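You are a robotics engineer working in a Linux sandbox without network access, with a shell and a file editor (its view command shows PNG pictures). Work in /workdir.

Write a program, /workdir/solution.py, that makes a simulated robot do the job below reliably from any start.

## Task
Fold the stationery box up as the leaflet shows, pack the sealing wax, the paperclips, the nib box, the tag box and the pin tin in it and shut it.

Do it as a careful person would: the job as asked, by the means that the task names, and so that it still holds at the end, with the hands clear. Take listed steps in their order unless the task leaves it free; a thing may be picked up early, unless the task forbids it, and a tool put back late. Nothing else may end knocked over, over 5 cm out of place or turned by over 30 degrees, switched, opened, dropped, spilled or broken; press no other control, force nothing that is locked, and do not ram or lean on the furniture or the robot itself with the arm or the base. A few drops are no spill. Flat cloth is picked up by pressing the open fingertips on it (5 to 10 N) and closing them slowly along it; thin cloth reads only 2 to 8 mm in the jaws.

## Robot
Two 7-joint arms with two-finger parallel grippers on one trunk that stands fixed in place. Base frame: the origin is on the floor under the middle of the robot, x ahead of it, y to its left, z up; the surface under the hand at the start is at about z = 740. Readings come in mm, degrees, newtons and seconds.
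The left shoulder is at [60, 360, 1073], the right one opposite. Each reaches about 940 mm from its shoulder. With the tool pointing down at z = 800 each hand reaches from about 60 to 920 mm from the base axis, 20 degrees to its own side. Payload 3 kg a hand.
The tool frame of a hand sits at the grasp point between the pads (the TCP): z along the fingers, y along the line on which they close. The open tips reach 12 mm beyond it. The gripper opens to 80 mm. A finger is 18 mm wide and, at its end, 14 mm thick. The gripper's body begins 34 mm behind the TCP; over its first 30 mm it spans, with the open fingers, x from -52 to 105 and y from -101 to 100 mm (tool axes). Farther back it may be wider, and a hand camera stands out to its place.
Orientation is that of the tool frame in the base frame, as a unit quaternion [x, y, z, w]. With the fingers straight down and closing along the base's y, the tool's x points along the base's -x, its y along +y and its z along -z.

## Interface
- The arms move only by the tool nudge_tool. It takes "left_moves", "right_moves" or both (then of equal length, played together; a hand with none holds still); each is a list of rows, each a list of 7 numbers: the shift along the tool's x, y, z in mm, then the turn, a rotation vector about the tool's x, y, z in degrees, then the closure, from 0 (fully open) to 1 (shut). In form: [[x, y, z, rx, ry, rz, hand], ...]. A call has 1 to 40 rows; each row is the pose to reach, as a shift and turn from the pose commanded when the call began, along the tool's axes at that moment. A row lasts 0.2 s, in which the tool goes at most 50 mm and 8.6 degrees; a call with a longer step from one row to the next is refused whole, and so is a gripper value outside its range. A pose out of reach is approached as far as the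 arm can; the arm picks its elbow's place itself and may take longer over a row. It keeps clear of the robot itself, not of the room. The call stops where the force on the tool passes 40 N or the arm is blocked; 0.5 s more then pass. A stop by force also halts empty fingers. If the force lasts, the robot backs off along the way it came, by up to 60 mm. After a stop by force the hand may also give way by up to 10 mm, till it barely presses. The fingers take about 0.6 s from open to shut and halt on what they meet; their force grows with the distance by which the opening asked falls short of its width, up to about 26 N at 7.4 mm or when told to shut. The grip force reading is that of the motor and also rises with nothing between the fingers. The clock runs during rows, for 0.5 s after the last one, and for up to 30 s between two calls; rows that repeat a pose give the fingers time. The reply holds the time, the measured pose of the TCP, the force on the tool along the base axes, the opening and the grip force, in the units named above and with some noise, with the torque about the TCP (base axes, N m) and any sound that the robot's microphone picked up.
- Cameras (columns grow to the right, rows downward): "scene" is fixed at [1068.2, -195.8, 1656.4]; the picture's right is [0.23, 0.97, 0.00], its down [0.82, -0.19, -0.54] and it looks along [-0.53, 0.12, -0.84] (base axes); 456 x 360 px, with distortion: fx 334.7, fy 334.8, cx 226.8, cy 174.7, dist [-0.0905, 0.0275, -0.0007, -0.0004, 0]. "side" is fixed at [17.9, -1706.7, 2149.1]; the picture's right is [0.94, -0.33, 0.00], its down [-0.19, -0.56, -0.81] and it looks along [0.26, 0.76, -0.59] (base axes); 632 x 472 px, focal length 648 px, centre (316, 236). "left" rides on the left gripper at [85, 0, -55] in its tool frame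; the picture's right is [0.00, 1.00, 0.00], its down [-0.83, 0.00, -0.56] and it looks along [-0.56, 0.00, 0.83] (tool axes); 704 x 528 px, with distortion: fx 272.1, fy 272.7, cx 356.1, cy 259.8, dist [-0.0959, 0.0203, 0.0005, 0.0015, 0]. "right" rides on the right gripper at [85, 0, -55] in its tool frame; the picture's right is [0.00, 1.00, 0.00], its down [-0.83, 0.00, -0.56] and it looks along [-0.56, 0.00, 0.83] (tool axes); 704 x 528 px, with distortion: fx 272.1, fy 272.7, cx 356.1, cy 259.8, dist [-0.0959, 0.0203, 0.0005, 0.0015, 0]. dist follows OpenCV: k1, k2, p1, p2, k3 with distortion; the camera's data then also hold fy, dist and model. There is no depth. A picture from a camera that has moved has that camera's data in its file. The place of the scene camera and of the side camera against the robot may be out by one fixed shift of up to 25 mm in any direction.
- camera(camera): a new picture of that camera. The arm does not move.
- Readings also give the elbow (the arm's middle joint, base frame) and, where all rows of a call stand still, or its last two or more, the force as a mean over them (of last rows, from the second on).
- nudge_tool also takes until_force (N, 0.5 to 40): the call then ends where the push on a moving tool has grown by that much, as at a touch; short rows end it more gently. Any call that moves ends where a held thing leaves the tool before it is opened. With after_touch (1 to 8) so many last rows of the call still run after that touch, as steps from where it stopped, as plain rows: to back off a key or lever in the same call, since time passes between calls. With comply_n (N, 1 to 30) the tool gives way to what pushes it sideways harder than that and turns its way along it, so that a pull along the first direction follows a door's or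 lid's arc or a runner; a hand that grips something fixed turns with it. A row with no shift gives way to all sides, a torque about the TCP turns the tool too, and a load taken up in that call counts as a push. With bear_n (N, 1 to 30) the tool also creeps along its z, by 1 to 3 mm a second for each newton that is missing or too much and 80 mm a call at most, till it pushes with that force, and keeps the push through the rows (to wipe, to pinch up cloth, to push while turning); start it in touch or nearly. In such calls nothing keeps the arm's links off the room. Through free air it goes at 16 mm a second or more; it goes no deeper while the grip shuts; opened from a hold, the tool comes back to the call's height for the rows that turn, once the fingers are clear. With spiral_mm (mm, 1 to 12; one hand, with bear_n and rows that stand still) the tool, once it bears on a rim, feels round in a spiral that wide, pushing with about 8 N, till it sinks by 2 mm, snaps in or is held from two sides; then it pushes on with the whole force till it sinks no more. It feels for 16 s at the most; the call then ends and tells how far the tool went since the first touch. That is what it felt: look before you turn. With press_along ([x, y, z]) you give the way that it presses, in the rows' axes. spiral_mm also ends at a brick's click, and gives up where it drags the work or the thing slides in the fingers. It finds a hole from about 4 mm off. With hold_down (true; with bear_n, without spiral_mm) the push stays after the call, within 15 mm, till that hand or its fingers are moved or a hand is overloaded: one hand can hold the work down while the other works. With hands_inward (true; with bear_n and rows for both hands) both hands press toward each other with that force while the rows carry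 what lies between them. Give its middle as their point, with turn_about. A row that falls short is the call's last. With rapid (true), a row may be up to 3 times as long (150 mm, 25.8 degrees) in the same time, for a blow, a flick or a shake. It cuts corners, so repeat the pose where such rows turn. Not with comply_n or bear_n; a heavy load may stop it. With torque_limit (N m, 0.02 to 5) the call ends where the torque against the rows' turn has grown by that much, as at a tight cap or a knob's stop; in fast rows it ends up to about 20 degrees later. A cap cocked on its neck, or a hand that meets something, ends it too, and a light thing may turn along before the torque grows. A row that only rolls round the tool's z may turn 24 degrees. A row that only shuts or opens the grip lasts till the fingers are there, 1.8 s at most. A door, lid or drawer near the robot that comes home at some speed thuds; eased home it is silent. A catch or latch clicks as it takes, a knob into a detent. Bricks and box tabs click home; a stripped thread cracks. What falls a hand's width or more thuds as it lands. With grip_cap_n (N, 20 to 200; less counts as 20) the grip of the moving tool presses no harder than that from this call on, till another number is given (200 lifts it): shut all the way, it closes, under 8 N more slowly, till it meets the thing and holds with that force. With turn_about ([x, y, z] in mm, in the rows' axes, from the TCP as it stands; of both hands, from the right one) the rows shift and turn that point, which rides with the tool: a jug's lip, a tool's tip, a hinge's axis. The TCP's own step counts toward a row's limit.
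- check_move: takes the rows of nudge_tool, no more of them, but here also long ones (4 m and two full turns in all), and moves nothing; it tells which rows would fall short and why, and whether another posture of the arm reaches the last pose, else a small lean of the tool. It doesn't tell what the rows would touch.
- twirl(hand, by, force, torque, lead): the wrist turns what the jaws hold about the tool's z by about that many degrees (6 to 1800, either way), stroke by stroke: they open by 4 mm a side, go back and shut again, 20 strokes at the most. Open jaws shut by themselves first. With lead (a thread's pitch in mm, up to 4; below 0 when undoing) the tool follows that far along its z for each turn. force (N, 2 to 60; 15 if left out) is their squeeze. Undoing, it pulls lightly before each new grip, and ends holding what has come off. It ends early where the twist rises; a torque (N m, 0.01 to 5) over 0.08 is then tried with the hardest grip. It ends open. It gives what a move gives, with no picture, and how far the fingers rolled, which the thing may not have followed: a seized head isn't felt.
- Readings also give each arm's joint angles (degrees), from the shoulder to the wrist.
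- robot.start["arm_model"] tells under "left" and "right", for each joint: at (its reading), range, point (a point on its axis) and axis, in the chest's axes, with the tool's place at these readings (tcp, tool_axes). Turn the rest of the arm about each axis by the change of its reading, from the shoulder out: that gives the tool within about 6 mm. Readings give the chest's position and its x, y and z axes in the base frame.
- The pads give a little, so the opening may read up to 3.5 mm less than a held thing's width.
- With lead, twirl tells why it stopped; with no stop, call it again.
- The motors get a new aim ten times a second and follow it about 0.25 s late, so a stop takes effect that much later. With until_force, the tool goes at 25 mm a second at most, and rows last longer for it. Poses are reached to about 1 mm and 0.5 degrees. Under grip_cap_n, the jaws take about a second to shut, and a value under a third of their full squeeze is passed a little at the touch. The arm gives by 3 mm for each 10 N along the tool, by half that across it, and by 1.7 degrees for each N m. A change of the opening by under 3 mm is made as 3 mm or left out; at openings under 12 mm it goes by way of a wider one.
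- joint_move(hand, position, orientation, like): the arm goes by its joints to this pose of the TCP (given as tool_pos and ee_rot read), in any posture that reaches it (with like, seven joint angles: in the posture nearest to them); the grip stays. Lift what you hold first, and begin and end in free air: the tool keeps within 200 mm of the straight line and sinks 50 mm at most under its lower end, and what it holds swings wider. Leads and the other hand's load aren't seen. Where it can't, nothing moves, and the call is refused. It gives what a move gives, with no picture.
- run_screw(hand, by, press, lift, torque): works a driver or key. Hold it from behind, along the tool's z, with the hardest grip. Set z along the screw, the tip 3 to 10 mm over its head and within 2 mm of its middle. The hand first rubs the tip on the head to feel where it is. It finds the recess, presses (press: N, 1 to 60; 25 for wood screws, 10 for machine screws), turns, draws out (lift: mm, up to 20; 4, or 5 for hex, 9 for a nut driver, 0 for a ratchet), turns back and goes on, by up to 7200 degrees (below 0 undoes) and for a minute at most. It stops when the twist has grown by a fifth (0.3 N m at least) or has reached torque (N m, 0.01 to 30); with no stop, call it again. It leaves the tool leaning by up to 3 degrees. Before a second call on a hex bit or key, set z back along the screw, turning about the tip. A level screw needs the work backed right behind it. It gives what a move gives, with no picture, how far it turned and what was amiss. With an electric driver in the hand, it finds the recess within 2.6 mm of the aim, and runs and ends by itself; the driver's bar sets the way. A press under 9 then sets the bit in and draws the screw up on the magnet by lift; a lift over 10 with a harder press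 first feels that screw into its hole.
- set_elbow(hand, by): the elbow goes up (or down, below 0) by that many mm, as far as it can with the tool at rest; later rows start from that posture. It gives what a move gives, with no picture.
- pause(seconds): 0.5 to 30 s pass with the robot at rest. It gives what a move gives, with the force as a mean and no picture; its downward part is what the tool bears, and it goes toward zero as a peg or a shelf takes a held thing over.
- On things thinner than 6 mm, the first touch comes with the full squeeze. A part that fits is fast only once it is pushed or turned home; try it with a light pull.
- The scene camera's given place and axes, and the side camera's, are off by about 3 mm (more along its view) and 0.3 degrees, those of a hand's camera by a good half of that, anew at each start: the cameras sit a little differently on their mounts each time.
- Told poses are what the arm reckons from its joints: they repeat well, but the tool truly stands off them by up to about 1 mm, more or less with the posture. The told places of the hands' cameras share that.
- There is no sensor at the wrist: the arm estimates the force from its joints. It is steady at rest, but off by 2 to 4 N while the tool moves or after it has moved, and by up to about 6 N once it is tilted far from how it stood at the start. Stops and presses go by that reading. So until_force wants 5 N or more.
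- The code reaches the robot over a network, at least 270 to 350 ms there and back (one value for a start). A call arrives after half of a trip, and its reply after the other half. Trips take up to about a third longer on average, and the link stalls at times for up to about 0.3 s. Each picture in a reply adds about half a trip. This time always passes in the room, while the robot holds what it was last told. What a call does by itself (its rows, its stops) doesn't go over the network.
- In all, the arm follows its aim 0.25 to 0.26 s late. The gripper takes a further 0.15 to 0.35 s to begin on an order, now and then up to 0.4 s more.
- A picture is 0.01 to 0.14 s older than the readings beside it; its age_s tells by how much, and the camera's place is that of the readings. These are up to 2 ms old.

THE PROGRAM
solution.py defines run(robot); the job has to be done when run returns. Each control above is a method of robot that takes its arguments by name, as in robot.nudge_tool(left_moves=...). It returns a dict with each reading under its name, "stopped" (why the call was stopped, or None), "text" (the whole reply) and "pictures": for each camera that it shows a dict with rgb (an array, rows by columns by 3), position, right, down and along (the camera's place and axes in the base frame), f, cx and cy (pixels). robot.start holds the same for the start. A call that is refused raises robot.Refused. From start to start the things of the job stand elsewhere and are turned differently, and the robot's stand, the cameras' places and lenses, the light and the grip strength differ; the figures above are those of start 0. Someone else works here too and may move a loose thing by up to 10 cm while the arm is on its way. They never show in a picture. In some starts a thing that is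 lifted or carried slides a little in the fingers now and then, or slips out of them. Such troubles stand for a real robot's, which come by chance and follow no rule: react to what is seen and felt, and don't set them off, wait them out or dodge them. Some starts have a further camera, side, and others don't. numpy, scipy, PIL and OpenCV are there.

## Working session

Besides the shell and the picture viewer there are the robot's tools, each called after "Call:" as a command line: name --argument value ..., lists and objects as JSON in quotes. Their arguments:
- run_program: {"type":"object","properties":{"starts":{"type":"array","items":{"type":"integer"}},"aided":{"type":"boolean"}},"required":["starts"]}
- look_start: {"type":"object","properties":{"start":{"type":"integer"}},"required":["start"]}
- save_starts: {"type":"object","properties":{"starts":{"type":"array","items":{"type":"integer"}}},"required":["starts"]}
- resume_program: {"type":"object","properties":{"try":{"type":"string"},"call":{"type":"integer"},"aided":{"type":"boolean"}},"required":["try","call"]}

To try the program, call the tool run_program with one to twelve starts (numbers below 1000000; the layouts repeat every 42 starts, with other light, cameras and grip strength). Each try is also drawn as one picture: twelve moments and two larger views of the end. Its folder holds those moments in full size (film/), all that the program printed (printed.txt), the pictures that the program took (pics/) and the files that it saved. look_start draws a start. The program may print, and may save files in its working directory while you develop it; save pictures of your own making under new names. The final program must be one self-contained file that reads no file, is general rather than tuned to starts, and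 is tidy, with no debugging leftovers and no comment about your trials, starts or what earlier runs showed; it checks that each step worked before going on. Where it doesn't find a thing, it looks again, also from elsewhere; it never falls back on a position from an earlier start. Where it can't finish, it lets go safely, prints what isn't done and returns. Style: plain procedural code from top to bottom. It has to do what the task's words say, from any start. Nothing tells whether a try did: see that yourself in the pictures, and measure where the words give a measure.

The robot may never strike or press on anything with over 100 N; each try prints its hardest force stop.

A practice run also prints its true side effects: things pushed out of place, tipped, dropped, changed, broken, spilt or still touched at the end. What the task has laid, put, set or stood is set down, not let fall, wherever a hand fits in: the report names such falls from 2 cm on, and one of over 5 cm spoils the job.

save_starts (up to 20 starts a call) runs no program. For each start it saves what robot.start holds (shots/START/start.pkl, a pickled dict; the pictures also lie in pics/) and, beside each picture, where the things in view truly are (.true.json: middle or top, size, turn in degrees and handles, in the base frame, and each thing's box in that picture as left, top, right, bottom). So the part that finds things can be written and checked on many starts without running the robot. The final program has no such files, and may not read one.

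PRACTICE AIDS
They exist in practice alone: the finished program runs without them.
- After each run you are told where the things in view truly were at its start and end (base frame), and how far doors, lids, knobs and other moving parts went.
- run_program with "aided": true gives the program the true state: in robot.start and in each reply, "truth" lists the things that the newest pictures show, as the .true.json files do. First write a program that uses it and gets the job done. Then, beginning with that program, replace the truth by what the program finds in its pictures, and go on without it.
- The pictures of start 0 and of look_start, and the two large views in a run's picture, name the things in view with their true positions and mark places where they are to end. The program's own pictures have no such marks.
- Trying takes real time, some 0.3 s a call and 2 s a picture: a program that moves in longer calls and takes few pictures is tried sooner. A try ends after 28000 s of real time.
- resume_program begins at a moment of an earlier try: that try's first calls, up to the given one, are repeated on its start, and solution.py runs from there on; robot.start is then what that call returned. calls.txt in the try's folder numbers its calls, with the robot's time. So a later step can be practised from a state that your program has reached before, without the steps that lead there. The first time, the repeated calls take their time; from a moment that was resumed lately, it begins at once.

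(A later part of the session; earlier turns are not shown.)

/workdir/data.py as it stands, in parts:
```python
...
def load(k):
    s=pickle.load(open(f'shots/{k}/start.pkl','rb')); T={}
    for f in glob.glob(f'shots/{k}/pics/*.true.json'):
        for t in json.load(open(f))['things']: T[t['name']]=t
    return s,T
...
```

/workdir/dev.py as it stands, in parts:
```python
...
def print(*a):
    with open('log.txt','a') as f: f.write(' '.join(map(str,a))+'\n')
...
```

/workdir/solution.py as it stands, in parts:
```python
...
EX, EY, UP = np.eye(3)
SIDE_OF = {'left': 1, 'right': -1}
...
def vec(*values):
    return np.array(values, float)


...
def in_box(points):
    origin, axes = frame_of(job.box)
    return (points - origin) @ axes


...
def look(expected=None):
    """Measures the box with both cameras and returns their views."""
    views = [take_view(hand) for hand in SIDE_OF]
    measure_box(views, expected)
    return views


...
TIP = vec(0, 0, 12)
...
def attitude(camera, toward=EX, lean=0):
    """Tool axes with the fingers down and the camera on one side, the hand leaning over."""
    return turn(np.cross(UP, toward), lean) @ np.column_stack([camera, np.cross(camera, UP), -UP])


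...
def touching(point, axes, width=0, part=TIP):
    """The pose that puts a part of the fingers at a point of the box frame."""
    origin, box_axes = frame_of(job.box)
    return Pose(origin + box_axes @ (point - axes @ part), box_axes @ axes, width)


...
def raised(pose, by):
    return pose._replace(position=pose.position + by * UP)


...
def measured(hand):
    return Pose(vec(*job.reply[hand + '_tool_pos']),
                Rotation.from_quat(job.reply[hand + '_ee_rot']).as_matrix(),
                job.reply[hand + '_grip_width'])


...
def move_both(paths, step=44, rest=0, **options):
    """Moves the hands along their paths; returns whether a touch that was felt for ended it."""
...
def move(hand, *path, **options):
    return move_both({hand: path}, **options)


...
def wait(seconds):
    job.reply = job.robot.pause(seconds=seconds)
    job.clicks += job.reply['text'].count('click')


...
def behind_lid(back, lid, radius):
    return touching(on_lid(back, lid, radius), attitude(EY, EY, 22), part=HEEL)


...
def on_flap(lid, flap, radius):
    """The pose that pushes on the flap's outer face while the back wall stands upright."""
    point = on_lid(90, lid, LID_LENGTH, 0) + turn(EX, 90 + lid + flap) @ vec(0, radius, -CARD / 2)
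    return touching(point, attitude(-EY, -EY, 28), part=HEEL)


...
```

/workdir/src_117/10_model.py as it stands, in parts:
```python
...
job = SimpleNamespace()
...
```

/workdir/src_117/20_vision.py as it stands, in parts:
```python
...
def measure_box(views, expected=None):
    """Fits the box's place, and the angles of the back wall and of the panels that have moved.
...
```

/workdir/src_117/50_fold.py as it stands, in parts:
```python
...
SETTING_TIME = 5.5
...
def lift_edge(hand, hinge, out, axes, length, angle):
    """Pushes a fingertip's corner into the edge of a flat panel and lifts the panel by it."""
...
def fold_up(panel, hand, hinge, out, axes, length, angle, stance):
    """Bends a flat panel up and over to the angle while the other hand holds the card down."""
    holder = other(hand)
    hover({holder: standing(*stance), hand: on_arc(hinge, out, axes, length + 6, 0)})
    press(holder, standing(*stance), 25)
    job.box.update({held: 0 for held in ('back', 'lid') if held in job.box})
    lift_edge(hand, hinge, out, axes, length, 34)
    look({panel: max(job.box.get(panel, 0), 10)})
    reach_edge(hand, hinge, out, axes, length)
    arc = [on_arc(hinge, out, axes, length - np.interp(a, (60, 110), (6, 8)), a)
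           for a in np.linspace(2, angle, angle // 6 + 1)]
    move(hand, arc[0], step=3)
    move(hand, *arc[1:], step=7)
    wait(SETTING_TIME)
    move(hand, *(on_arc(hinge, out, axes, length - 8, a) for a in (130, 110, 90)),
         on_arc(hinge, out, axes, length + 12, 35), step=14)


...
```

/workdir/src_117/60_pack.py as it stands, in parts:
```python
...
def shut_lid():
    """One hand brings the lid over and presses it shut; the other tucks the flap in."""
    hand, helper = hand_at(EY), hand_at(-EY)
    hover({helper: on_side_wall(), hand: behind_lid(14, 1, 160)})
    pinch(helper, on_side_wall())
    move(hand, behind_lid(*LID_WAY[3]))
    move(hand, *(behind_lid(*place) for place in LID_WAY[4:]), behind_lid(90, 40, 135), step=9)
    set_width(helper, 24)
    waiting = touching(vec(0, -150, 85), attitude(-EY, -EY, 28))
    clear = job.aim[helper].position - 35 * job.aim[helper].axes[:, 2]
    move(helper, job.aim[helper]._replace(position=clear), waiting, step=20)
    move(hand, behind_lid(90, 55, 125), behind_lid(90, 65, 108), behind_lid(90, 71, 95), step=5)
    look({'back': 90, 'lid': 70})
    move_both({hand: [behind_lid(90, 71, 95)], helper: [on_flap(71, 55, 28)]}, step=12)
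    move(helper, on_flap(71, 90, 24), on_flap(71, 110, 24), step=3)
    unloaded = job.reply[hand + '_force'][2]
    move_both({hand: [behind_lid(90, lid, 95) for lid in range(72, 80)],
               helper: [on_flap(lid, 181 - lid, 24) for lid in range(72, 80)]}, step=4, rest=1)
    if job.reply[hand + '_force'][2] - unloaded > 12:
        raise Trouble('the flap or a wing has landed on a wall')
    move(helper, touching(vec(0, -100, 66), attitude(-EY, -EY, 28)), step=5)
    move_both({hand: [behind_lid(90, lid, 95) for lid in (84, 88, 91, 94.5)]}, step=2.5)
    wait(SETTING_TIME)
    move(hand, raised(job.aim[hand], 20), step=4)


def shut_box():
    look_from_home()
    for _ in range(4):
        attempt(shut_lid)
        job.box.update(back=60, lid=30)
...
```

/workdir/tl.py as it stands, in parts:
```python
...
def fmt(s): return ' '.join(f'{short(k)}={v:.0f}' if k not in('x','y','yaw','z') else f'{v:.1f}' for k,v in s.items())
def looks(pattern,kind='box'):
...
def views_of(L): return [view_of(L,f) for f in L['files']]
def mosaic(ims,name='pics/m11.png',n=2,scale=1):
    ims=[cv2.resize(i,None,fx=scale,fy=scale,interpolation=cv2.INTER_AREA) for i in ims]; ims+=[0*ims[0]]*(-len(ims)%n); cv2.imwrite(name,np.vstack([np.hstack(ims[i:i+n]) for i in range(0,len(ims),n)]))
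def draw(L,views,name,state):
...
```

```bash
cd /workdir && cat > t442.py <<'E'
from tl import *
Ls=list(looks('118_start442'))
d='runs/117_start442/pics/'
def vs(a,w): 
    L={'files':[d+f'{a}_left.png',d+f'{a+1}_right.png'],'widths':w}; return L,views_of(L)
print([ (L['n'],L['expected'],L.get('widths')) for L in Ls[-4:]])
job.box=dict(Ls[-4]['before']); print(fmt(job.box))
ims=[]
for a,w,e in ((623,(80,80),None),(626,(0,24),None),(636,(0,0),{'back':90,'lid':70}),(646,(80,80),{'back':88,'lid':90}),(649,(0,24),None),(659,(0,0),{'back':90,'lid':70}),(672,(80,80),{'back':88,'lid':90})):
    L,v=vs(a,w); measure_box(v,e); print(a,fmt(job.box))
    if a in(636,659): ims+=draw(L,v,'box',job.box)
mosaic(ims,'v442b.png')
E
ls runs/117_start442/pics/6[12]*.png; python t442.py
```

```text
runs/117_start442/pics/614_right.png
runs/117_start442/pics/616_right.png
runs/117_start442/pics/618_right.png
runs/117_start442/pics/623_left.png
runs/117_start442/pics/624_right.png
runs/117_start442/pics/626_left.png
runs/117_start442/pics/627_right.png
[(539, None, [79.6, 79.6]), (542, None, [0.0, 25.6]), (552, {'back': 90, 'lid': 70}, [0.0, 0.0]), (564, {'back': 88, 'lid': 90}, [79.9, 79.9])]
631.9 -65.9 -6.2 side+=88 fe+=88 be+=88 side-=92 fe-=88 be-=88 roll=80 front=91 inner=99 back=40 lid=5 wing+=95 wing-=91 flap=79
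623 630.5 -68.2 -5.0 side+=88 fe+=88 be+=88 side-=92 fe-=88 be-=88 roll=80 front=91 inner=99 back=39 lid=5 wing+=95 wing-=91 flap=79
626 630.1 -68.1 -5.0 side+=88 fe+=88 be+=88 side-=92 fe-=88 be-=88 roll=80 front=91 inner=99 back=40 lid=5 wing+=95 wing-=91 flap=79
636 632.6 -69.5 -5.7 side+=88 fe+=88 be+=88 side-=92 fe-=88 be-=88 roll=80 front=91 inner=99 back=99 lid=62 wing+=95 wing-=91 flap=79
646 630.6 -70.2 -5.4 side+=88 fe+=88 be+=88 side-=92 fe-=88 be-=88 roll=80 front=91 inner=99 back=48 lid=45 wing+=95 wing-=91 flap=79
649 630.5 -70.1 -5.2 side+=88 fe+=88 be+=88 side-=92 fe-=88 be-=88 roll=80 front=91 inner=99 back=94 lid=45 wing+=95 wing-=91 flap=79
659 633.2 -74.9 -6.7 side+=88 fe+=88 be+=88 side-=92 fe-=88 be-=88 roll=80 front=91 inner=99 back=91 lid=70 wing+=95 wing-=91 flap=79
672 631.1 -73.3 -6.7 side+=88 fe+=88 be+=88 side-=92 fe-=88 be-=88 roll=80 front=91 inner=99 back=87 lid=90 wing+=95 wing-=91 flap=79
```

View /workdir/v442b.png

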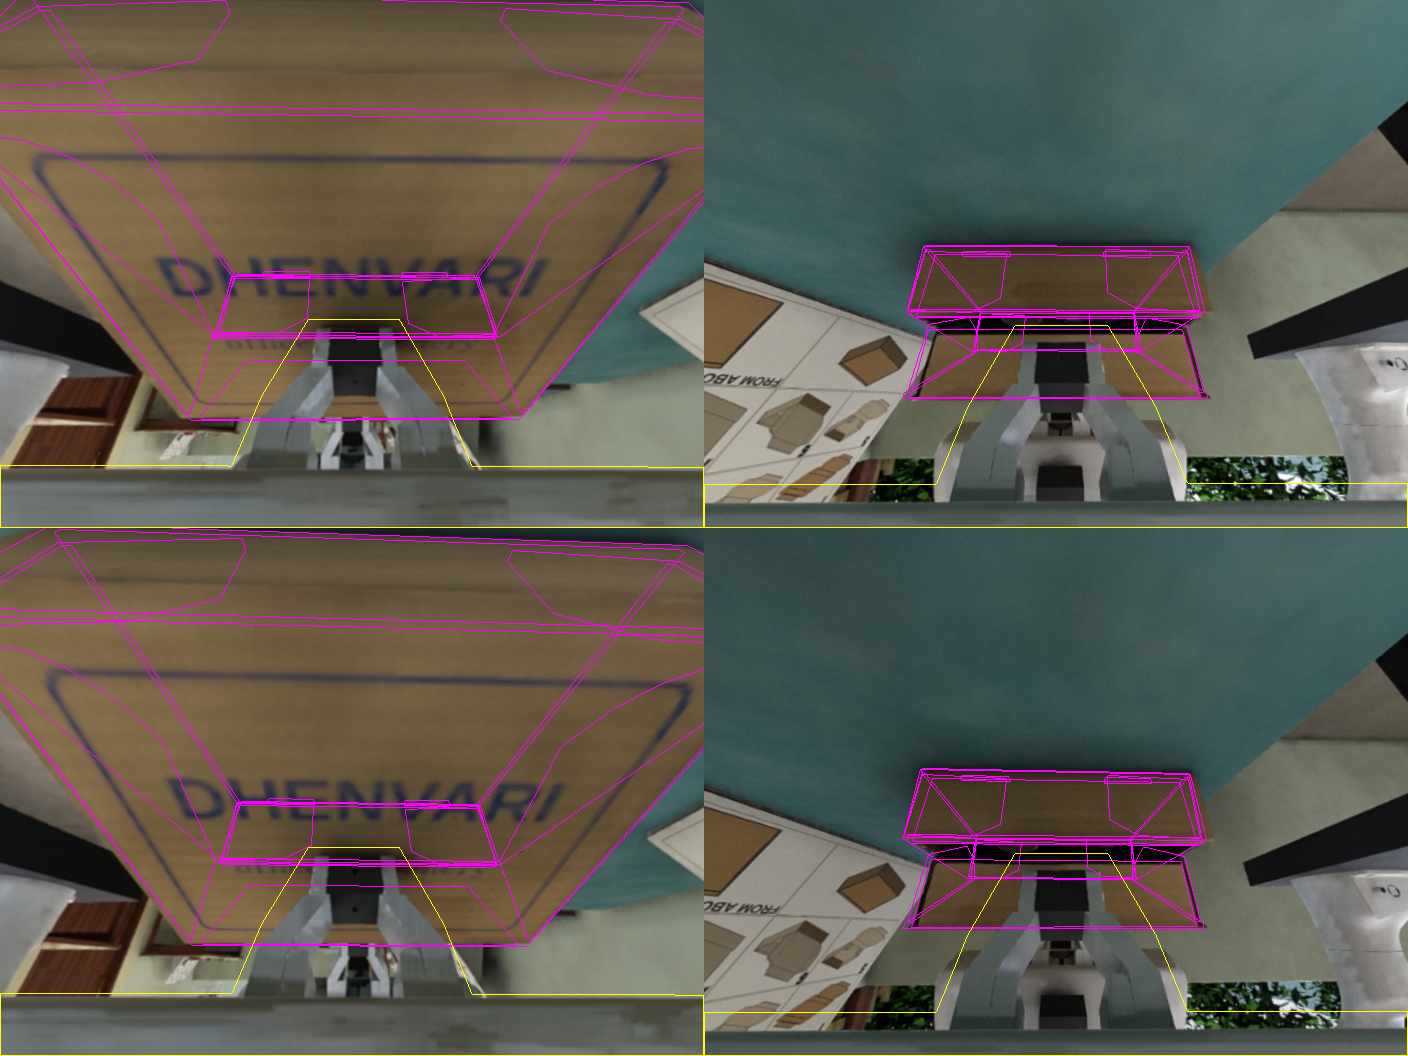

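```bash
cd /workdir && cat > probe442.py <<'E'


def run(robot):
    job.robot, job.reply, job.clicks = robot, robot.start, 0
    job.box = dict(x=632.6, y=-69.5, yaw=-5.7)
    hand, helper = 'left', 'right'
    job.aim = {hand: behind_lid(90, 71, 95), helper: on_flap(71, 110, 24)}
    def show(tag, pic=True):
        print(tag, [(h, in_box(measured(h).position + measured(h).axes @ TIP).round(1).tolist(), job.reply[h + '_force'], job.reply[h + '_moment']) for h in SIDE_OF])
        if pic:
            r = robot.camera(camera='right')
            print('   ', [(t['name'].replace('stationery box ', ''), {k: v for k, v in t.items() if k.startswith('turn') or (k == 'middle' and t['name'] == 'stationery box')}) for t in r['truth'] if 'stationery' in t['name'] and 'ear' not in t['name']])
    show('start')
    for lids in ((72, 73, 74, 75), (76, 77), (78,), (79,)):
        try:
            move_both({hand: [behind_lid(90, lid, 95) for lid in lids],
                       helper: [on_flap(lid, 181 - lid, 24) for lid in lids]}, step=4, rest=1)
        except Trouble as e:
            print(e)
        show(lids)
E
cat solution_117.py probe442.py > solution.py; python - <<'E'
import json,glob
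f=sorted(glob.glob('/workdir/shots/*/pics/*right*.true.json')+glob.glob('/workdir/shots/*/*right*.true.json'))[0]
print(str(json.load(open(f)))[:900])
E
grep -n "truth" dev*.py build.py | head
```

```text
{'time_s': 0.0, 'things': [{'name': 'stationery box', 'centre': [556.0, -35.0, 741.0], 'size': [193.0, 163.0, 3.0], 'yaw': -8.0, 'tilt': 0, 'foot_top_z': [740.0, 743.0], 'box': [506, 88, 718, 263]}, {'name': 'sealing wax', 'centre': [571.0, -381.0, 749.0], 'size': [90.0, 40.0, 18.0], 'yaw': -118.0, 'tilt': 0, 'foot_top_z': [740.0, 758.0], 'box': [283, 169, 367, 234]}, {'name': 'stationery box inside', 'top': [556.0, -33.0, 743.0], 'size': [166.0, 126.0], 'yaw': -8.0}, {'name': 'paperclips', 'centre': [728.0, -227.0, 750.0], 'size': [60.0, 40.0, 20.0], 'yaw': -100.0, 'tilt': 0, 'foot_top_z': [740.0, 760.0], 'box': [411, 285, 458, 317]}, {'name': 'nib box', 'centre': [554.0, 385.0, 749.0], 'size': [55.0, 36.0, 18.0], 'yaw': 87.0, 'tilt': 0, 'foot_top_z': [740.0, 758.0]}, {'name': 'tag box', 'centre': [782.0, 302.0, 749.0], 'size': [70.0, 38.0, 18.0], 'yaw': -51.0, 'tilt': 0, 'foot_top_z': 
dev.py:6:D=SimpleNamespace(thing={},n=0,truth={},fresh={},looks=[],states={},pics=[],taken=0)
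dev.py:27:            tr={t['name']:t for t in r.get('truth') or []}; D.truth.update(tr)
dev.py:62:    D.looks.append(dict(kind=kind,n=D.n,pics=[v.k for v in views],widths=[v.w for v in views],truth=dict(D.fresh),tint=job.table_tint,mount=job.mount,**k)); pickle.dump(D.looks,open('looks.pkl','wb'))
build.py:2:"""build.py [final] [truth] [main=file] [from=run:call]"""
build.py:7:    s+=open('/workdir/dev.py').read()+f"USE_TRUTH={'truth' in a}\n"; r=None
```

```bash
cd /workdir && python - <<'E'
import json,glob
f=sorted(glob.glob('/workdir/shots/*/pics/*right*.true.json')+glob.glob('/workdir/shots/*/*right*.true.json'))[0]
print([t for t in json.load(open(f))['things'] if 'flap' in t['name']])
s=open('probe442.py').read()
s=s.replace("{k: v for k, v in t.items() if k.startswith('turn') or (k == 'middle' and t['name'] == 'stationery box')}","[v for k, v in t.items() if k not in ('name','size','foot_top_z','box','shut','open','handles','axis','hinge')]").replace("r['truth']","(r.get('truth') or [])")
open('probe442.py','w').write(s)
E
sed -n 8,20p dev.py; cat solution_117.py probe442.py > solution.py
```

```text
[{'name': 'stationery box lid flap', 'centre': [599.0, 264.0, 741.0], 'handles': [[601.0, 277.0, 741.0]], 'moves': 'turns', 'axis': [0.99, -0.15, 0.0], 'pivot': [597.0, 245.0, 741.0], 'now': 0.0, 'shut_open': [90.0, 0.0]}]
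    with open('log.txt','a') as f: f.write(' '.join(map(str,a))+'\n')
KNOWN={'stops so far'}|{h+k for h in SIDE_OF for k in('_tool_pos','_ee_rot','_force','_still pressing with','_mean force','_moment','_grip_width','_grip_force','_joint angles','_elbow'," joints allow a turn about the tool's z of")}|{'t','chest position','chest axes'}
NAMES={'left side':'side-','right side':'side+','left front ear':'front ear-','right front ear':'front ear+','left back ear':'back ear-','right back ear':'back ear+','front wall':'front','wall top':'roll','inner wall':'inner','back wall':'back','lid':'lid','lid flap':'flap','left lid wing':'wing-','right lid wing':'wing+'}
def short(k): return {'front ear+':'fe+','front ear-':'fe-','back ear+':'be+','back ear-':'be-'}.get(k,k)
def fmt(s): return ' '.join(f'{short(k)}={v:.0f}' if k not in('x','y','yaw','z') else f'{v:.1f}' for k,v in s.items())
def true_state(tr):
    tr={t['name'].replace('stationery box ',''):t for t in tr.values()}; s={}
    if 'stationery box' in tr:
        c=np.array(tr['stationery box']['centre'][:2]); P={'back wall':(0,81.5),'front wall':(0,-81.5),'left side':(-96.5,0),'right side':(96.5,0)}
        a=np.array([(0,0)]+[P[n] for n in P if n in tr],float); b=np.array([c]+[tr[n]['pivot'][:2] for n in P if n in tr],float); a0=a-a.mean(0);b0=b-b.mean(0)
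        yaw=np.degrees(np.arctan2((a0[:,0]*b0[:,1]-a0[:,1]*b0[:,0]).sum(),(a0*b0).sum())) if len(a)>2 else tr['stationery box']['yaw']
        c=b.mean(0)-turn(UP,yaw)[:2,:2]@a.mean(0); s={'x':c[0],'y':c[1],'yaw':yaw}
        if tr['stationery box']['tilt']: s['tilt']=tr['stationery box']['tilt']
```

Call:
resume_program --try "117_start442" --call 579 --aided true

```text
start 442: the program ran to its end; ended at 1322 s after 9 calls; force stops 0; side effects: vr box roll is still touched; vr box lid is still touched; vr box flap is still touched; picture: runs/120_start442/film.png
truly, at the start (base frame, mm): stationery box middle [700.0, -35.0, 741.0], turned -12.0 degrees; sealing wax middle [564.0, -255.0, 749.0], turned 148.0 degrees; stationery box inside top [700.0, -33.0, 743.0], turned -12.0 degrees; paperclips middle [721.0, -416.0, 750.0], turned -105.0 degrees; nib box middle [564.0, 213.0, 749.0], turned -131.0 degrees; tag box middle [637.0, 330.0, 749.0], turned -32.0 degrees; pin tin middle [539.0, -340.0, 750.0], turned -161.0 degrees; stationery box left front ear middle [559.0, -114.0, 741.0], turned to -0.0 degrees (shut 90.0, open 0.0); stationery box inner wall middle [666.0, -191.0, 741.0], turned to 0.0 degrees (shut 90.0, open 0.0); stationery box wall top middle [672.0, -165.0, 741.0], turned to -0.0 degrees (shut 90.0, open 0.0); stationery box left lid wing middle [636.0, 193.0, 741.0], turned to 0.0 degrees (shut 90.0, open 0.0); stationery box front wall middle [678.0, -138.0, 741.0], turned to -0.0 degrees (shut 90.0, open 0.0); stationery box left back ear middle [604.0, 93.0, 741.0], turned to 0.0 degrees (shut 90.0, open 0.0); stationery box left side middle [582.0, -9.0, 741.0], turned to 0.0 degrees (shut 90.0, open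 0.0); stationery box lid middle [743.0, 167.0, 741.0], turned to 0.0 degrees (shut 90.0, open 0.0); stationery box back wall middle [722.0, 69.0, 741.0], turned to -0.0 degrees (shut 90.0, open 0.0)
truly, at the end (base frame, mm): stationery box middle [632.0, -71.0, 741.0], turned -6.0 degrees; sealing wax middle [593.0, -66.0, 752.0], turned 174.0 degrees; stationery box inside top [632.0, -69.0, 743.0], turned -6.0 degrees; paperclips middle [602.0, -22.0, 753.0], turned -5.0 degrees; nib box middle [591.0, -110.0, 752.0], turned 175.0 degrees; tag box middle [679.0, -84.0, 752.0], turned -6.0 degrees; pin tin middle [677.0, -34.0, 753.0], turned -118.0 degrees; stationery box wall top middle [624.0, -148.0, 790.0], turned to 80.0 degrees (shut 90.0, open 0.0); stationery box lid middle [632.0, -64.0, 801.0], turned to 82.2 degrees (shut 90.0, open 0.0); stationery box lid flap middle [625.0, -139.0, 793.0], turned to 99.9 degrees (shut 90.0, open 0.0); stationery box inner wall middle [625.0, -145.0, 767.0], turned to 99.0 degrees (shut 90.0, open 0.0); stationery box front wall middle [624.0, -152.0, 766.0], turned to 90.3 degrees (shut 90.0, open 0.0); stationery box right front ear middle [692.0, -155.0, 766.0], turned to 89.8 degrees (shut 90.0, open 0.0); stationery box left front ear middle [557.0, -142.0, 766.0], turned to 89.8 degrees (shut 90.0, open 0.0); stationery box back wall middle [640.0, 11.0, 766.0], turned to 89.2 degrees (shut 90.0, open 0.0); stationery box right lid wing middle [722.0, -79.0, 783.0], turned to 95.6 degrees (shut 90.0, open 0.0)
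truly, parts that move: stationery box left front ear turns from 90 (shut) to 0 (open) degrees: -0 at the start, -26.9 to 147.2 on the way, 89.8 at the end; stationery box inner wall turns from 90 (shut) to 0 (open) degrees: 0 at the start, 0 to 110.7 on the way, 99 at the end; stationery box wall top turns from 90 (shut) to 0 (open) degrees: -0 at the start, -0.1 to 98.4 on the way, 80 at the end; stationery box left lid wing turns from 90 (shut) to 0 (open) degrees: 0 at the start, 0 to 158.7 on the way, 93.3 at the end; stationery box front wall turns from 90 (shut) to 0 (open) degrees: -0 at the start, -0 to 90.5 on the way, 90.3 at the end; stationery box left back ear turns from 90 (shut) to 0 (open) degrees: 0 at the start, -31.7 to 152.3 on the way, 90.2 at the end; stationery box left side turns from 90 (shut) to 0 (open) degrees: 0 at the start, 0 to 147.5 on the way, 90 at the end; stationery box lid turns from 90 (shut) to 0 (open) degrees: 0 at the start, -0.5 to 82.2 on the way, 82.2 at the end
x', [[632.0, -71.0, 741.0], -6.0, 0]), ('inside', [[632.0, -70.0, 743.0], -6.0]), ('wall top', [[624.0, -149.0, 790.0], 'turns', [624.0, -153.0, 789.0], 79.9, [90.0, 0.0]]), ('lid', [[632.0, -65.0, 804.0], 'turns', [640.0, 10.0, 789.0], 79.5, [90.0, 0.0]]), ('lid flap', [[625.0, -137.0, 799.0], 'turns', [625.0, -139.0, 819.0], 107.9, [90.0, 0.0]]), ('inner wall', [[624.0, -146.0, 767.0], 'turns', [624.0, -146.0, 791.0], 99.1, [90.0, 0.0]]), ('front wall', [[624.0, -153.0, 766.0], 'turns', [624.0, -153.0, 741.0], 89.5, [90.0, 0.0]]), ('back wall', [[640.0, 10.0, 766.0], 'turns', [640.0, 10.0, 741.0], 89.6, [90.0, 0.0]]), ('right lid wing', [[721.0, -80.0, 787.0], 'turns', [724.0, -74.0, 804.0], 95.6, [90.0, 0.0]])]
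(78,) [('left', [0.7, -2.3, 67.6], [-1.3, 1.9, 3.1], [-0.09, 0.04, 0.05]), ('right', [-0.0, -78.5, 53.6], [0.2, -4.1, 1.7], [0.32, 0.19, 0.4])]
    [('stationery box', [[632.0, -71.0, 741.0], -6.0, 0]), ('inside', [[632.0, -70.0, 743.0], -6.0]), ('wall top', [[624.0, -149.0, 790.0], 'turns', [624.0, -153.0, 790.0], 79.9, [90.0, 0.0]]), ('lid', [[632.0, -65.0, 803.0], 'turns', [640.0, 10.0, 789.0], 80.7, [90.0, 0.0]]), ('lid flap', [[625.0, -138.0, 796.0], 'turns', [625.0, -140.0, 816.0], 105.0, [90.0, 0.0]]), ('inner wall', [[624.0, -146.0, 767.0], 'turns', [624.0, -146.0, 791.0], 99.1, [90.0, 0.0]]), ('front wall', [[624.0, -153.0, 766.0], 'turns', [624.0, -153.0, 741.0], 89.5, [90.0, 0.0]]), ('back wall', [[640.0, 10.0, 766.0], 'turns', [640.0, 10.0, 741.0], 89.5, [90.0, 0.0]]), ('right lid wing', [[721.0, -80.0, 785.0], 'turns', [724.0, -74.0, 803.0], 95.6, [90.0, 0.0]])]
(79,) [('left', [0.9, -1.9, 66.2], [0.3, 1.4, 3.2], [-0.17, 0.05, 0.02]), ('right', [0.4, -79.1, 52.4], [-0.3, -5.1, 2.6], [0.37, -0.04, 0.35])]
    [('stationery box', [[632.0, -71.0, 741.0], -6.0, 0]), ('inside', [[632.0, -69.0, 743.0], -6.0]), ('wall top', [[624.0, -148.0, 790.0], 'turns', [624.0, -152.0, 790.0], 80.0, [90.0, 0.0]]), ('lid', [[632.0, -64.0, 801.0], 'turns', [640.0, 11.0, 789.0], 82.2, [90.0, 0.0]]), ('lid flap', [[625.0, -139.0, 793.0], 'turns', [625.0, -139.0, 812.0], 99.9, [90.0, 0.0]]), ('inner wall', [[625.0, -145.0, 767.0], 'turns', [625.0, -145.0, 791.0], 99.0, [90.0, 0.0]]), ('front wall', [[624.0, -152.0, 766.0], 'turns', [624.0, -152.0, 741.0], 90.3, [90.0, 0.0]]), ('back wall', [[640.0, 11.0, 766.0], 'turns', [640.0, 11.0, 741.0], 89.2, [90.0, 0.0]]), ('right lid wing', [[722.0, -79.0, 783.0], 'turns', [724.0, -73.0, 801.0], 95.6, [90.0, 0.0]])]
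```

```bash
cd /workdir && cat > probe442b.py <<'E'


def run(robot):
    job.robot, job.reply, job.clicks = robot, robot.start, 0
    job.box = dict(x=632.6, y=-69.5, yaw=-5.7)
    hand, helper = 'left', 'right'
    job.aim = {hand: behind_lid(90, 71, 95), helper: on_flap(71, 110, 24)}
    try:
        move_both({hand: [behind_lid(90, lid, 95) for lid in range(72, 80)],
                   helper: [on_flap(lid, 181 - lid, RADIUS) for lid in range(72, 80)]}, step=4, rest=1)
    except Trouble as e:
        print(e)
    print([(h, in_box(measured(h).position + measured(h).axes @ TIP).round(1).tolist(), job.reply[h + '_force']) for h in SIDE_OF])
E
(cat solution_117.py probe442b.py; echo "RADIUS = 24") > solution.py
```

```text
(no output)
```

Call:
resume_program --try "117_start442" --call 579 --aided true

```text
start 442: the program ran to its end; ended at 1317 s after 1 calls; force stops 0; side effects: vr box roll is still touched; vr box lid is still touched; vr box flap is still touched; picture: runs/121_start442/film.png
truly, at the start (base frame, mm): stationery box middle [700.0, -35.0, 741.0], turned -12.0 degrees; sealing wax middle [564.0, -255.0, 749.0], turned 148.0 degrees; stationery box inside top [700.0, -33.0, 743.0], turned -12.0 degrees; paperclips middle [721.0, -416.0, 750.0], turned -105.0 degrees; nib box middle [564.0, 213.0, 749.0], turned -131.0 degrees; tag box middle [637.0, 330.0, 749.0], turned -32.0 degrees; pin tin middle [539.0, -340.0, 750.0], turned -161.0 degrees; stationery box left front ear middle [559.0, -114.0, 741.0], turned to -0.0 degrees (shut 90.0, open 0.0); stationery box inner wall middle [666.0, -191.0, 741.0], turned to 0.0 degrees (shut 90.0, open 0.0); stationery box wall top middle [672.0, -165.0, 741.0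], turned to -0.0 degrees (shut 90.0, open 0.0); stationery box left lid wing middle [636.0, 193.0, 741.0], turned to 0.0 degrees (shut 90.0, open 0.0); stationery box front wall middle [678.0, -138.0, 741.0], turned to -0.0 degrees (shut 90.0, open 0.0); stationery box left back ear middle [604.0, 93.0, 741.0], turned to 0.0 degrees (shut 90.0, open 0.0); stationery box left side middle [582.0, -9.0, 741.0], turned to 0.0 degrees (shut 90.0, open 0.0); stationery box lid middle [743.0, 167.0, 741.0], turned to 0.0 degrees (shut 90.0, open 0.0); stationery box back wall middle [722.0, 69.0, 741.0], turned to -0.0 degrees (shut 90.0, open 0.0)
truly, at the end (base frame, mm): stationery box middle [632.0, -71.0, 741.0], turned -6.0 degrees; stationery box wall top middle [624.0, -149.0, 790.0], turned to 79.9 degrees (shut 90.0, open 0.0); stationery box lid middle [632.0, -65.0, 801.0], turned to 81.7 degrees (shut 90.0, open 0.0); stationery box lid flap middle [625.0, -139.0, 793.0], turned to 102.2 degrees (shut 90.0, open 0.0); stationery box inner wall middle [624.0, -145.0, 767.0], turned to 99.1 degrees (shut 90.0, open 0.0); stationery box front wall middle [624.0, -152.0, 766.0], turned to 90.5 degrees (shut 90.0, open 0.0); stationery box back wall middle [640.0, 10.0, 766.0], turned to 89.7 degrees (shut 90.0, open 0.0); stationery box right lid wing middle [721.0, -80.0, 783.0], turned to 95.6 degrees (shut 90.0, open 0.0); stationery box left lid wing middle [541.0, -62.0, 783.0], turned to 93.3 degrees (shut 90.0, open 0.0); stationery box right side middle [728.0, -81.0, 766.0], turned to 89.2 degrees (shut 90.0, open 0.0); stationery box left side middle [536.0, -62.0, 766.0], turned to 90.0 degrees (shut 90.0, open 0.0); leaflet middle [987.0, -29.0,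 873.0], turned -87.0 degrees
truly, parts that move: stationery box left front ear turns from 90 (shut) to 0 (open) degrees: -0 at the start, -0 to -0 on the way, -0 at the end; stationery box inner wall turns from 90 (shut) to 0 (open) degrees: 0 at the start, 0 to 99.1 on the way, 99.1 at the end; stationery box wall top turns from 90 (shut) to 0 (open) degrees: -0 at the start, -0 to 79.9 on the way, 79.9 at the end; stationery box left lid wing turns from 90 (shut) to 0 (open) degrees: 0 at the start, 0 to 93.3 on the way, 93.3 at the end; stationery box front wall turns from 90 (shut) to 0 (open) degrees: -0 at the start, -0 to 90.5 on the way, 90.5 at the end; stationery box left back ear turns from 90 (shut) to 0 (open) degrees: 0 at the start, 0 to 90.2 on the way, 90.2 at the end; stationery box left side turns from 90 (shut) to 0 (open) degrees: 0 at the start, 0 to 90 on the way, 90 at the end; stationery box lid turns from 90 (shut) to 0 (open) degrees: 0 at the start, 0 to 81.7 on the way, 81.7 at the end
[('left', [0.8, -1.9, 65.9], [-0.2, 1.0, 2.8]), ('right', [0.8, -79.8, 52.5], [0.2, -4.4, 3.6])]
```

```bash
cd /workdir && python - <<'E'
def rep(f,a,b):
    s=open(f).read(); assert s.count(a)==1,(f,a); open(f,'w').write(s.replace(a,b))
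rep('src/60_pack.py',"on_flap(lid, 181 - lid, 24) for lid","on_flap(lid, 181 - lid, 22) for lid")
rep('src/50_fold.py',"""    lift_edge(hand, hinge, out, axes, length, 34)
    look({panel: max(job.box.get(panel, 0), 10)})
""","""    for _ in range(2):
        lift_edge(hand, hinge, out, axes, length, 34)
        look({panel: max(job.box.get(panel, 0), 10)})
        if job.box[panel] > 5:
            break
""")
s=open('probe442b.py').read()+'''    move(helper, touching(vec(0, -100, 66), attitude(-EY, -EY, 28)), step=5)
    r = robot.camera(camera='right')
    print([(t['name'], t['now'], t['centre']) for t in r['truth'] if t['name'].endswith(('flap', 'lid', 'wall top'))])
    move_both({hand: [behind_lid(90, lid, 95) for lid in (84, 88, 91, 94.5)]}, step=2.5)
    print(job.reply['left_force'])
    wait(SETTING_TIME)
    move(hand, raised(job.aim[hand], 20), step=4)
    wait(8)
RADIUS = 22
'''
open('solution.py','w').write(open('solution_117.py').read()+s)
E
```

```text
(no output)
```

Call:
resume_program --try "117_start442" --call 579 --aided true

```text
start 442: the program ran to its end; ended at 1340 s after 7 calls; force stops 0; side effects: none; picture: runs/122_start442/film.png
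truly, at the start (base frame, mm): stationery box middle [700.0, -35.0, 741.0], turned -12.0 degrees; sealing wax middle [564.0, -255.0, 749.0], turned 148.0 degrees; stationery box inside top [700.0, -33.0, 743.0], turned -12.0 degrees; paperclips middle [721.0, -416.0, 750.0], turned -105.0 degrees; nib box middle [564.0, 213.0, 749.0], turned -131.0 degrees; tag box middle [637.0, 330.0, 749.0], turned -32.0 degrees; pin tin middle [539.0, -340.0, 750.0], turned -161.0 degrees; stationery box left front ear middle [559.0, -114.0, 741.0], turned to -0.0 degrees (shut 90.0, open 0.0); stationery box inner wall middle [666.0, -191.0, 741.0], turned to 0.0 degrees (shut 90.0, open 0.0); stationery box wall top middle [672.0, -165.0, 741.0], turned to -0.0 degrees (shut 90.0, open 0.0); stationery box left lid wing middle [636.0, 193.0, 741.0], turned to 0.0 degrees (shut 90.0, open 0.0); stationery box front wall middle [678.0, -138.0, 741.0], turned to -0.0 degrees (shut 90.0, open 0.0); stationery box left back ear middle [604.0, 93.0, 741.0], turned to 0.0 degrees (shut 90.0, open 0.0); stationery box left side middle [582.0, -9.0, 741.0], turned to 0.0 degrees (shut 90.0, open 0.0); stationery box lid middle [743.0, 167.0, 741.0], turned to 0.0 degrees (shut 90.0, open 0.0); stationery box back wall middle [722.0, 69.0, 741.0], turned to -0.0 degrees (shut 90.0, open 0.0)
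truly, at the end (base frame, mm): stationery box middle [632.0, -72.0, 741.0], turned -6.0 degrees; stationery box lid middle [633.0, -64.0, 790.0], turned to 92.0 degrees (shut 90.0, open 0.0); stationery box wall top middle [625.0, -150.0, 790.0], turned to 79.9 degrees (shut 90.0, open 0.0); stationery box front wall middle [624.0, -153.0, 766.0], turned to 89.5 degrees (shut 90.0, open 0.0); stationery box lid flap middle [625.0, -141.0, 772.0], turned to 87.6 degrees (shut 90.0, open 0.0); stationery box inner wall middle [625.0, -146.0, 767.0], turned to 99.1 degrees (shut 90.0, open 0.0); stationery box back wall middle [640.0, 11.0, 766.0], turned to 87.3 degrees (shut 90.0, open 0.0); stationery box right lid wing middle [722.0, -76.0, 772.0], turned to 95.6 degrees (shut 90.0, open 0.0); stationery box left lid wing middle [542.0, -59.0, 772.0], turned to 93.3 degrees (shut 90.0, open 0.0); stationery box right side middle [728.0, -81.0, 766.0], turned to 89.5 degrees (shut 90.0, open 0.0); stationery box left side middle [536.0, -62.0, 766.0], turned to 90.0 degrees (shut 90.0, open 0.0); leaflet middle [987.0, -29.0, 873.0], turned -87.0 degrees
truly, parts that move: stationery box left front ear turns from 90 (shut) to 0 (open) degrees: -0 at the start, -0 to -0 on the way, -0 at the end; stationery box inner wall turns from 90 (shut) to 0 (open) degrees: 0 at the start, 0 to 99.1 on the way, 99.1 at the end; stationery box wall top turns from 90 (shut) to 0 (open) degrees: -0 at the start, -0 to 79.9 on the way, 79.9 at the end; stationery box left lid wing turns from 90 (shut) to 0 (open) degrees: 0 at the start, 0 to 93.3 on the way, 93.3 at the end; stationery box front wall turns from 90 (shut) to 0 (open) degrees: -0 at the start, -0 to 89.5 on the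 way, 89.5 at the end; stationery box left back ear turns from 90 (shut) to 0 (open) degrees: 0 at the start, 0 to 90.2 on the way, 90.2 at the end; stationery box left side turns from 90 (shut) to 0 (open) degrees: 0 at the start, 0 to 90 on the way, 90 at the end; stationery box lid turns from 90 (shut) to 0 (open) degrees: 0 at the start, 0 to 92 on the way, 92 at the end
[('left', [0.7, -2.4, 66.2], [0.8, 1.3, 3.2]), ('right', [0.6, -79.2, 53.3], [-0.3, -4.0, 1.9])]
[('stationery box lid', 81.7, [632.0, -65.0, 801.0]), ('stationery box wall top', 79.9, [624.0, -149.0, 790.0]), ('stationery box lid flap', 95.2, [625.0, -142.0, 793.0])]
[-7.6, 4.5, 22.5]
```

```bash
cd /workdir && ./build.py final && diff solution.py solution_117.py; cp solution.py solution_123.py; python -c "
print([(s,s%42) for s in (462,464,467,469,472,474,478,481,485,489,495,499)])"
```

```text
1206,1210c1206,1207
<     for _ in range(2):
<         lift_edge(hand, hinge, out, axes, length, 34)
<         look({panel: max(job.box.get(panel, 0), 10)})
<         if job.box[panel] > 5:
<             break
---
>     lift_edge(hand, hinge, out, axes, length, 34)
>     look({panel: max(job.box.get(panel, 0), 10)})
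1594c1591
<                helper: [on_flap(lid, 181 - lid, 22) for lid in range(72, 80)]}, step=4, rest=1)
---
>                helper: [on_flap(lid, 181 - lid, 24) for lid in range(72, 80)]}, step=4, rest=1)
[(462, 0), (464, 2), (467, 5), (469, 7), (472, 10), (474, 12), (478, 16), (481, 19), (485, 23), (489, 27), (495, 33), (499, 37)]
```

Call:
run_program --starts '[462,464,467,469,472,474,478,481,485,489,495,499]'

```text
start 462: the program ran to its end; ended at 1269 s after 539 calls; force stops 0; side effects: none; picture: runs/123_start462/film.png
truly, at the start (base frame, mm): stationery box middle [556.0, -34.0, 741.0], turned -8.0 degrees; sealing wax middle [571.0, -381.0, 749.0], turned -118.0 degrees; stationery box inside top [556.0, -33.0, 743.0], turned -8.0 degrees; paperclips middle [728.0, -227.0, 750.0], turned -100.0 degrees; nib box middle [554.0, 385.0, 749.0], turned 87.0 degrees; tag box middle [782.0, 302.0, 749.0], turned -51.0 degrees; pin tin middle [695.0, -415.0, 750.0], turned -120.0 degrees; stationery box lid middle [585.0, 170.0, 741.0], turned to 0.0 degrees (shut 90.0, open 0.0); stationery box left lid wing middle [477.0, 189.0, 741.0], turned to 0.0 degrees (shut 90.0, open 0.0); stationery box back wall middle [571.0, 70.0, 741.0], turned to -0.0 degrees (shut 90.0, open 0.0); stationery box lid flap middle [599.0, 265.0, 741.0], turned to 0.0 degrees (shut 90.0, open 0.0); stationery box inner wall middle [532.0, -193.0, 741.0], turned to 0.0 degrees (shut 90.0, open 0.0); stationery box wall top middle [536.0, -166.0, 741.0], turned to -0.0 degrees (shut 90.0, open 0.0); stationery box left back ear middle [452.0, 87.0, 741.0], turned to 0.0 degrees (shut 90.0, open 0.0); stationery box right lid wing middle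 [695.0, 157.0, 741.0], turned to 0.0 degrees (shut 90.0, open 0.0); stationery box front wall middle [540.0, -139.0, 741.0], turned to -0.0 degrees (shut 90.0, open 0.0)
truly, at the end (base frame, mm): stationery box middle [556.0, -70.0, 741.0], turned 4.0 degrees; sealing wax middle [518.0, -72.0, 752.0], turned -177.0 degrees; stationery box inside top [556.0, -68.0, 743.0], turned 4.0 degrees; paperclips middle [520.0, -26.0, 753.0], turned 4.0 degrees; nib box middle [523.0, -116.0, 752.0], turned 4.0 degrees; tag box middle [604.0, -77.0, 752.0], turned 3.0 degrees; pin tin middle [596.0, -25.0, 753.0], turned -65.0 degrees; stationery box wall top middle [562.0, -148.0, 790.0], turned to 80.0 degrees (shut 90.0, open 0.0); stationery box front wall middle [562.0, -152.0, 766.0], turned to 89.5 degrees (shut 90.0, open 0.0); stationery box inner wall middle [561.0, -145.0, 767.0], turned to 99.1 degrees (shut 90.0, open 0.0); stationery box lid flap middle [561.0, -140.0, 768.0], turned to 86.4 degrees (shut 90.0, open 0.0); stationery box left front ear middle [495.0, -153.0, 765.0], turned to 89.6 degrees (shut 90.0, open 0.0); stationery box right front ear middle [629.0, -144.0, 766.0], turned to 89.6 degrees (shut 90.0, open 0.0); stationery box lid middle [556.0, -63.0, 788.0], turned to 93.3 degrees (shut 90.0, open 0.0); stationery box left lid wing middle [466.0, -72.0, 770.0], turned to 93.8 degrees (shut 90.0, open 0.0); stationery box left side middle [460.0, -76.0, 766.0], turned to 90.1 degrees (shut 90.0, open 0.0)
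truly, parts that move: stationery box lid turns from 90 (shut) to 0 (open) degrees: 0 at the start, -0.4 to 93.3 on the way, 93.3 at the end; stationery box left lid wing turns from 90 (shut) to 0 (open) degrees: 0 at the start, 0 to 159.3 on the way, 93.8 at the end; stationery box back wall turns from 90 (shut) to 0 (open) degrees: -0 at the start, -0.1 to 90.5 on the way, 87.5 at the end; stationery box lid flap turns from 90 (shut) to 0 (open) degrees: 0 at the start, 0 to 136.7 on the way, 86.4 at the end; stationery box inner wall turns from 90 (shut) to 0 (open) degrees: 0 at the start, 0 to 111 on the way, 99.1 at the end; stationery box wall top turns from 90 (shut) to 0 (open) degrees: -0 at the start, -0.1 to 97.6 on the way, 80 at the end; stationery box left back ear turns from 90 (shut) to 0 (open) degrees: 0 at the start, -28.4 to 151.7 on the way, 90 at the end; stationery box right lid wing turns from 90 (shut) to 0 (open) degrees: 0 at the start, 0 to 160.4 on the way, 94.5 at the end
The box is folded, packed and shut.

start 464: the program ran to its end; ended at 1246 s after 528 calls; force stops 0; side effects: none; picture: runs/123_start464/film.png
truly, at the start (base frame, mm): stationery box middle [592.0, 225.0, 741.0], turned 150.0 degrees; sealing wax middle [477.0, -208.0, 749.0], turned -53.0 degrees; stationery box inside top [592.0, 223.0, 743.0], turned 150.0 degrees; paperclips middle [641.0, -162.0, 750.0], turned 13.0 degrees; nib box middle [470.0, 564.0, 749.0], turned 7.0 degrees; tag box middle [613.0, 489.0, 749.0], turned -143.0 degrees; pin tin middle [534.0, -334.0, 750.0], turned -13.0 degrees; stationery box left lid wing middle [583.0, -12.0, 741.0], turned to 0.0 degrees (shut 90.0, open 0.0); stationery box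 right front ear middle [542.0, 378.0, 741.0], turned to -0.0 degrees (shut 90.0, open 0.0); stationery box front wall middle [645.0, 317.0, 741.0], turned to -0.0 degrees (shut 90.0, open 0.0); stationery box wall top middle [659.0, 340.0, 741.0], turned to -0.0 degrees (shut 90.0, open 0.0); stationery box lid flap middle [441.0, -37.0, 741.0], turned to 0.0 degrees (shut 90.0, open 0.0); stationery box inner wall middle [672.0, 364.0, 741.0], turned to 0.0 degrees (shut 90.0, open 0.0); stationery box right side middle [488.0, 285.0, 741.0], turned to 0.0 degrees (shut 90.0, open 0.0); stationery box lid middle [489.0, 46.0, 741.0], turned to 0.0 degrees (shut 90.0, open 0.0); stationery box left back ear middle [644.0, 74.0, 741.0], turned to 0.0 degrees (shut 90.0, open 0.0)
truly, at the end (base frame, mm): stationery box middle [556.0, 76.0, 741.0], turned 179.0 degrees; sealing wax middle [517.0, 73.0, 752.0], turned 180.0 degrees; stationery box inside top [556.0, 74.0, 743.0], turned 179.0 degrees; paperclips middle [522.0, 120.0, 753.0], turned -2.0 degrees; nib box middle [519.0, 31.0, 752.0], turned -1.0 degrees; tag box middle [602.0, 65.0, 752.0], turned 180.0 degrees; pin tin middle [600.0, 112.0, 753.0], turned 27.0 degrees; stationery box wall top middle [557.0, 155.0, 790.0], turned to 80.3 degrees (shut 90.0, open 0.0); stationery box lid flap middle [557.0, 146.0, 771.0], turned to 87.3 degrees (shut 90.0, open 0.0); stationery box front wall middle [557.0, 158.0, 766.0], turned to 89.5 degrees (shut 90.0, open 0.0); stationery box inner wall middle [557.0, 151.0, 767.0], turned to 98.8 degrees (shut 90.0, open 0.0); stationery box right front ear middle [489.0, 155.0, 765.0], turned to 89.6 degrees (shut 90.0, open 0.0); stationery box left front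 ear middle [624.0, 154.0, 766.0], turned to 89.6 degrees (shut 90.0, open 0.0); stationery box lid middle [556.0, 69.0, 790.0], turned to 92.2 degrees (shut 90.0, open 0.0); stationery box right lid wing middle [465.0, 73.0, 772.0], turned to 93.9 degrees (shut 90.0, open 0.0); stationery box right side middle [459.0, 77.0, 766.0], turned to 90.1 degrees (shut 90.0, open 0.0)
truly, parts that move: stationery box left lid wing turns from 90 (shut) to 0 (open) degrees: 0 at the start, 0 to 160.4 on the way, 94.4 at the end; stationery box right front ear turns from 90 (shut) to 0 (open) degrees: -0 at the start, -26 to 145.8 on the way, 89.6 at the end; stationery box front wall turns from 90 (shut) to 0 (open) degrees: -0 at the start, -0 to 90.6 on the way, 89.5 at the end; stationery box wall top turns from 90 (shut) to 0 (open) degrees: -0 at the start, -0.1 to 98.6 on the way, 80.3 at the end; stationery box lid flap turns from 90 (shut) to 0 (open) degrees: 0 at the start, 0 to 136.8 on the way, 87.3 at the end; stationery box inner wall turns from 90 (shut) to 0 (open) degrees: 0 at the start, -0.3 to 109.1 on the way, 98.8 at the end; stationery box right side turns from 90 (shut) to 0 (open) degrees: 0 at the start, 0 to 147.4 on the way, 90.1 at the end; stationery box lid turns from 90 (shut) to 0 (open) degrees: 0 at the start, -0.5 to 92.2 on the way, 92.2 at the end
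The box is folded, packed and shut.

start 467: the program ran to its end; ended at 1302 s after 557 calls; force stops 0; side effects: none; picture: runs/123_start467/film.png
truly, at the start (base frame, mm): stationery box middle [574.0, 23.0, 741.0], turned 18.0 degrees; sealing wax middle [609.0, -234.0, 749.0], turned -37.0 degrees; stationery box inside top [574.0, 24.0, 743.0], turned 18.0 degrees; paperclips middle [748.0, -189.0, 750.0], turned -106.0 degrees; nib box middle [440.0, 445.0, 749.0], turned 111.0 degrees; tag box middle [634.0, 399.0, 749.0], turned 85.0 degrees; pin tin middle [488.0, -332.0, 750.0], turned -88.0 degrees; stationery box right lid wing middle [614.0, 256.0, 741.0], turned to 0.0 degrees (shut 90.0, open 0.0); stationery box right back ear middle [656.0, 160.0, 741.0], turned to 0.0 degrees (shut 90.0, open 0.0); stationery box inner wall middle [624.0, -129.0, 741.0], turned to 0.0 degrees (shut 90.0, open 0.0); stationery box left front ear middle [493.0, -117.0, 741.0], turned to -0.0 degrees (shut 90.0, open 0.0); stationery box wall top middle [616.0, -104.0, 741.0], turned to -0.0 degrees (shut 90.0, open 0.0); stationery box front wall middle [607.0, -78.0, 741.0], turned to -0.0 degrees (shut 90.0, open 0.0); stationery box lid middle [510.0, 219.0, 741.0], turned to 0.0 degrees (shut 90.0, open 0.0); stationery box back wall middle [541.0, 123.0, 741.0], turned to -0.0 degrees (shut 90.0, open 0.0); stationery box lid flap middle [480.0, 310.0, 741.0], turned to 0.0 degrees (shut 90.0, open 0.0)
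truly, at the end (base frame, mm): stationery box middle [576.0, -71.0, 741.0], turned 1.0 degrees; sealing wax middle [538.0, -72.0, 752.0], turned 1.0 degrees; stationery box inside top [576.0, -69.0, 743.0], turned 1.0 degrees; paperclips middle [541.0, -27.0, 753.0], turned 2.0 degrees; nib box middle [541.0, -115.0, 752.0], turned 0.0 degrees; tag box middle [625.0, -79.0, 752.0], turned -179.0 degrees; pin tin middle [619.0, -30.0, 753.0], turned -37.0 degrees; stationery box wall top middle [577.0, -149.0, 790.0], turned to 80.0 degrees (shut 90.0, open 0.0); stationery box lid flap middle [577.0, -141.0, 772.0], turned to 87.6 degrees (shut 90.0, open 0.0); stationery box front wall middle [577.0, -153.0, 766.0], turned to 89.5 degrees (shut 90.0, open 0.0); stationery box left front ear middle [510.0, -150.0, 766.0], turned to 89.6 degrees (shut 90.0, open 0.0); stationery box inner wall middle [577.0, -146.0, 767.0], turned to 99.0 degrees (shut 90.0, open 0.0); stationery box right front ear middle [645.0, -148.0, 766.0], turned to 89.6 degrees (shut 90.0, open 0.0); stationery box lid middle [576.0, -64.0, 790.0], turned to 91.9 degrees (shut 90.0, open 0.0); stationery box left lid wing middle [485.0, -68.0, 772.0], turned to 93.3 degrees (shut 90.0, open 0.0); stationery box left side middle [479.0, -72.0, 766.0], turned to 89.9 degrees (shut 90.0, open 0.0)
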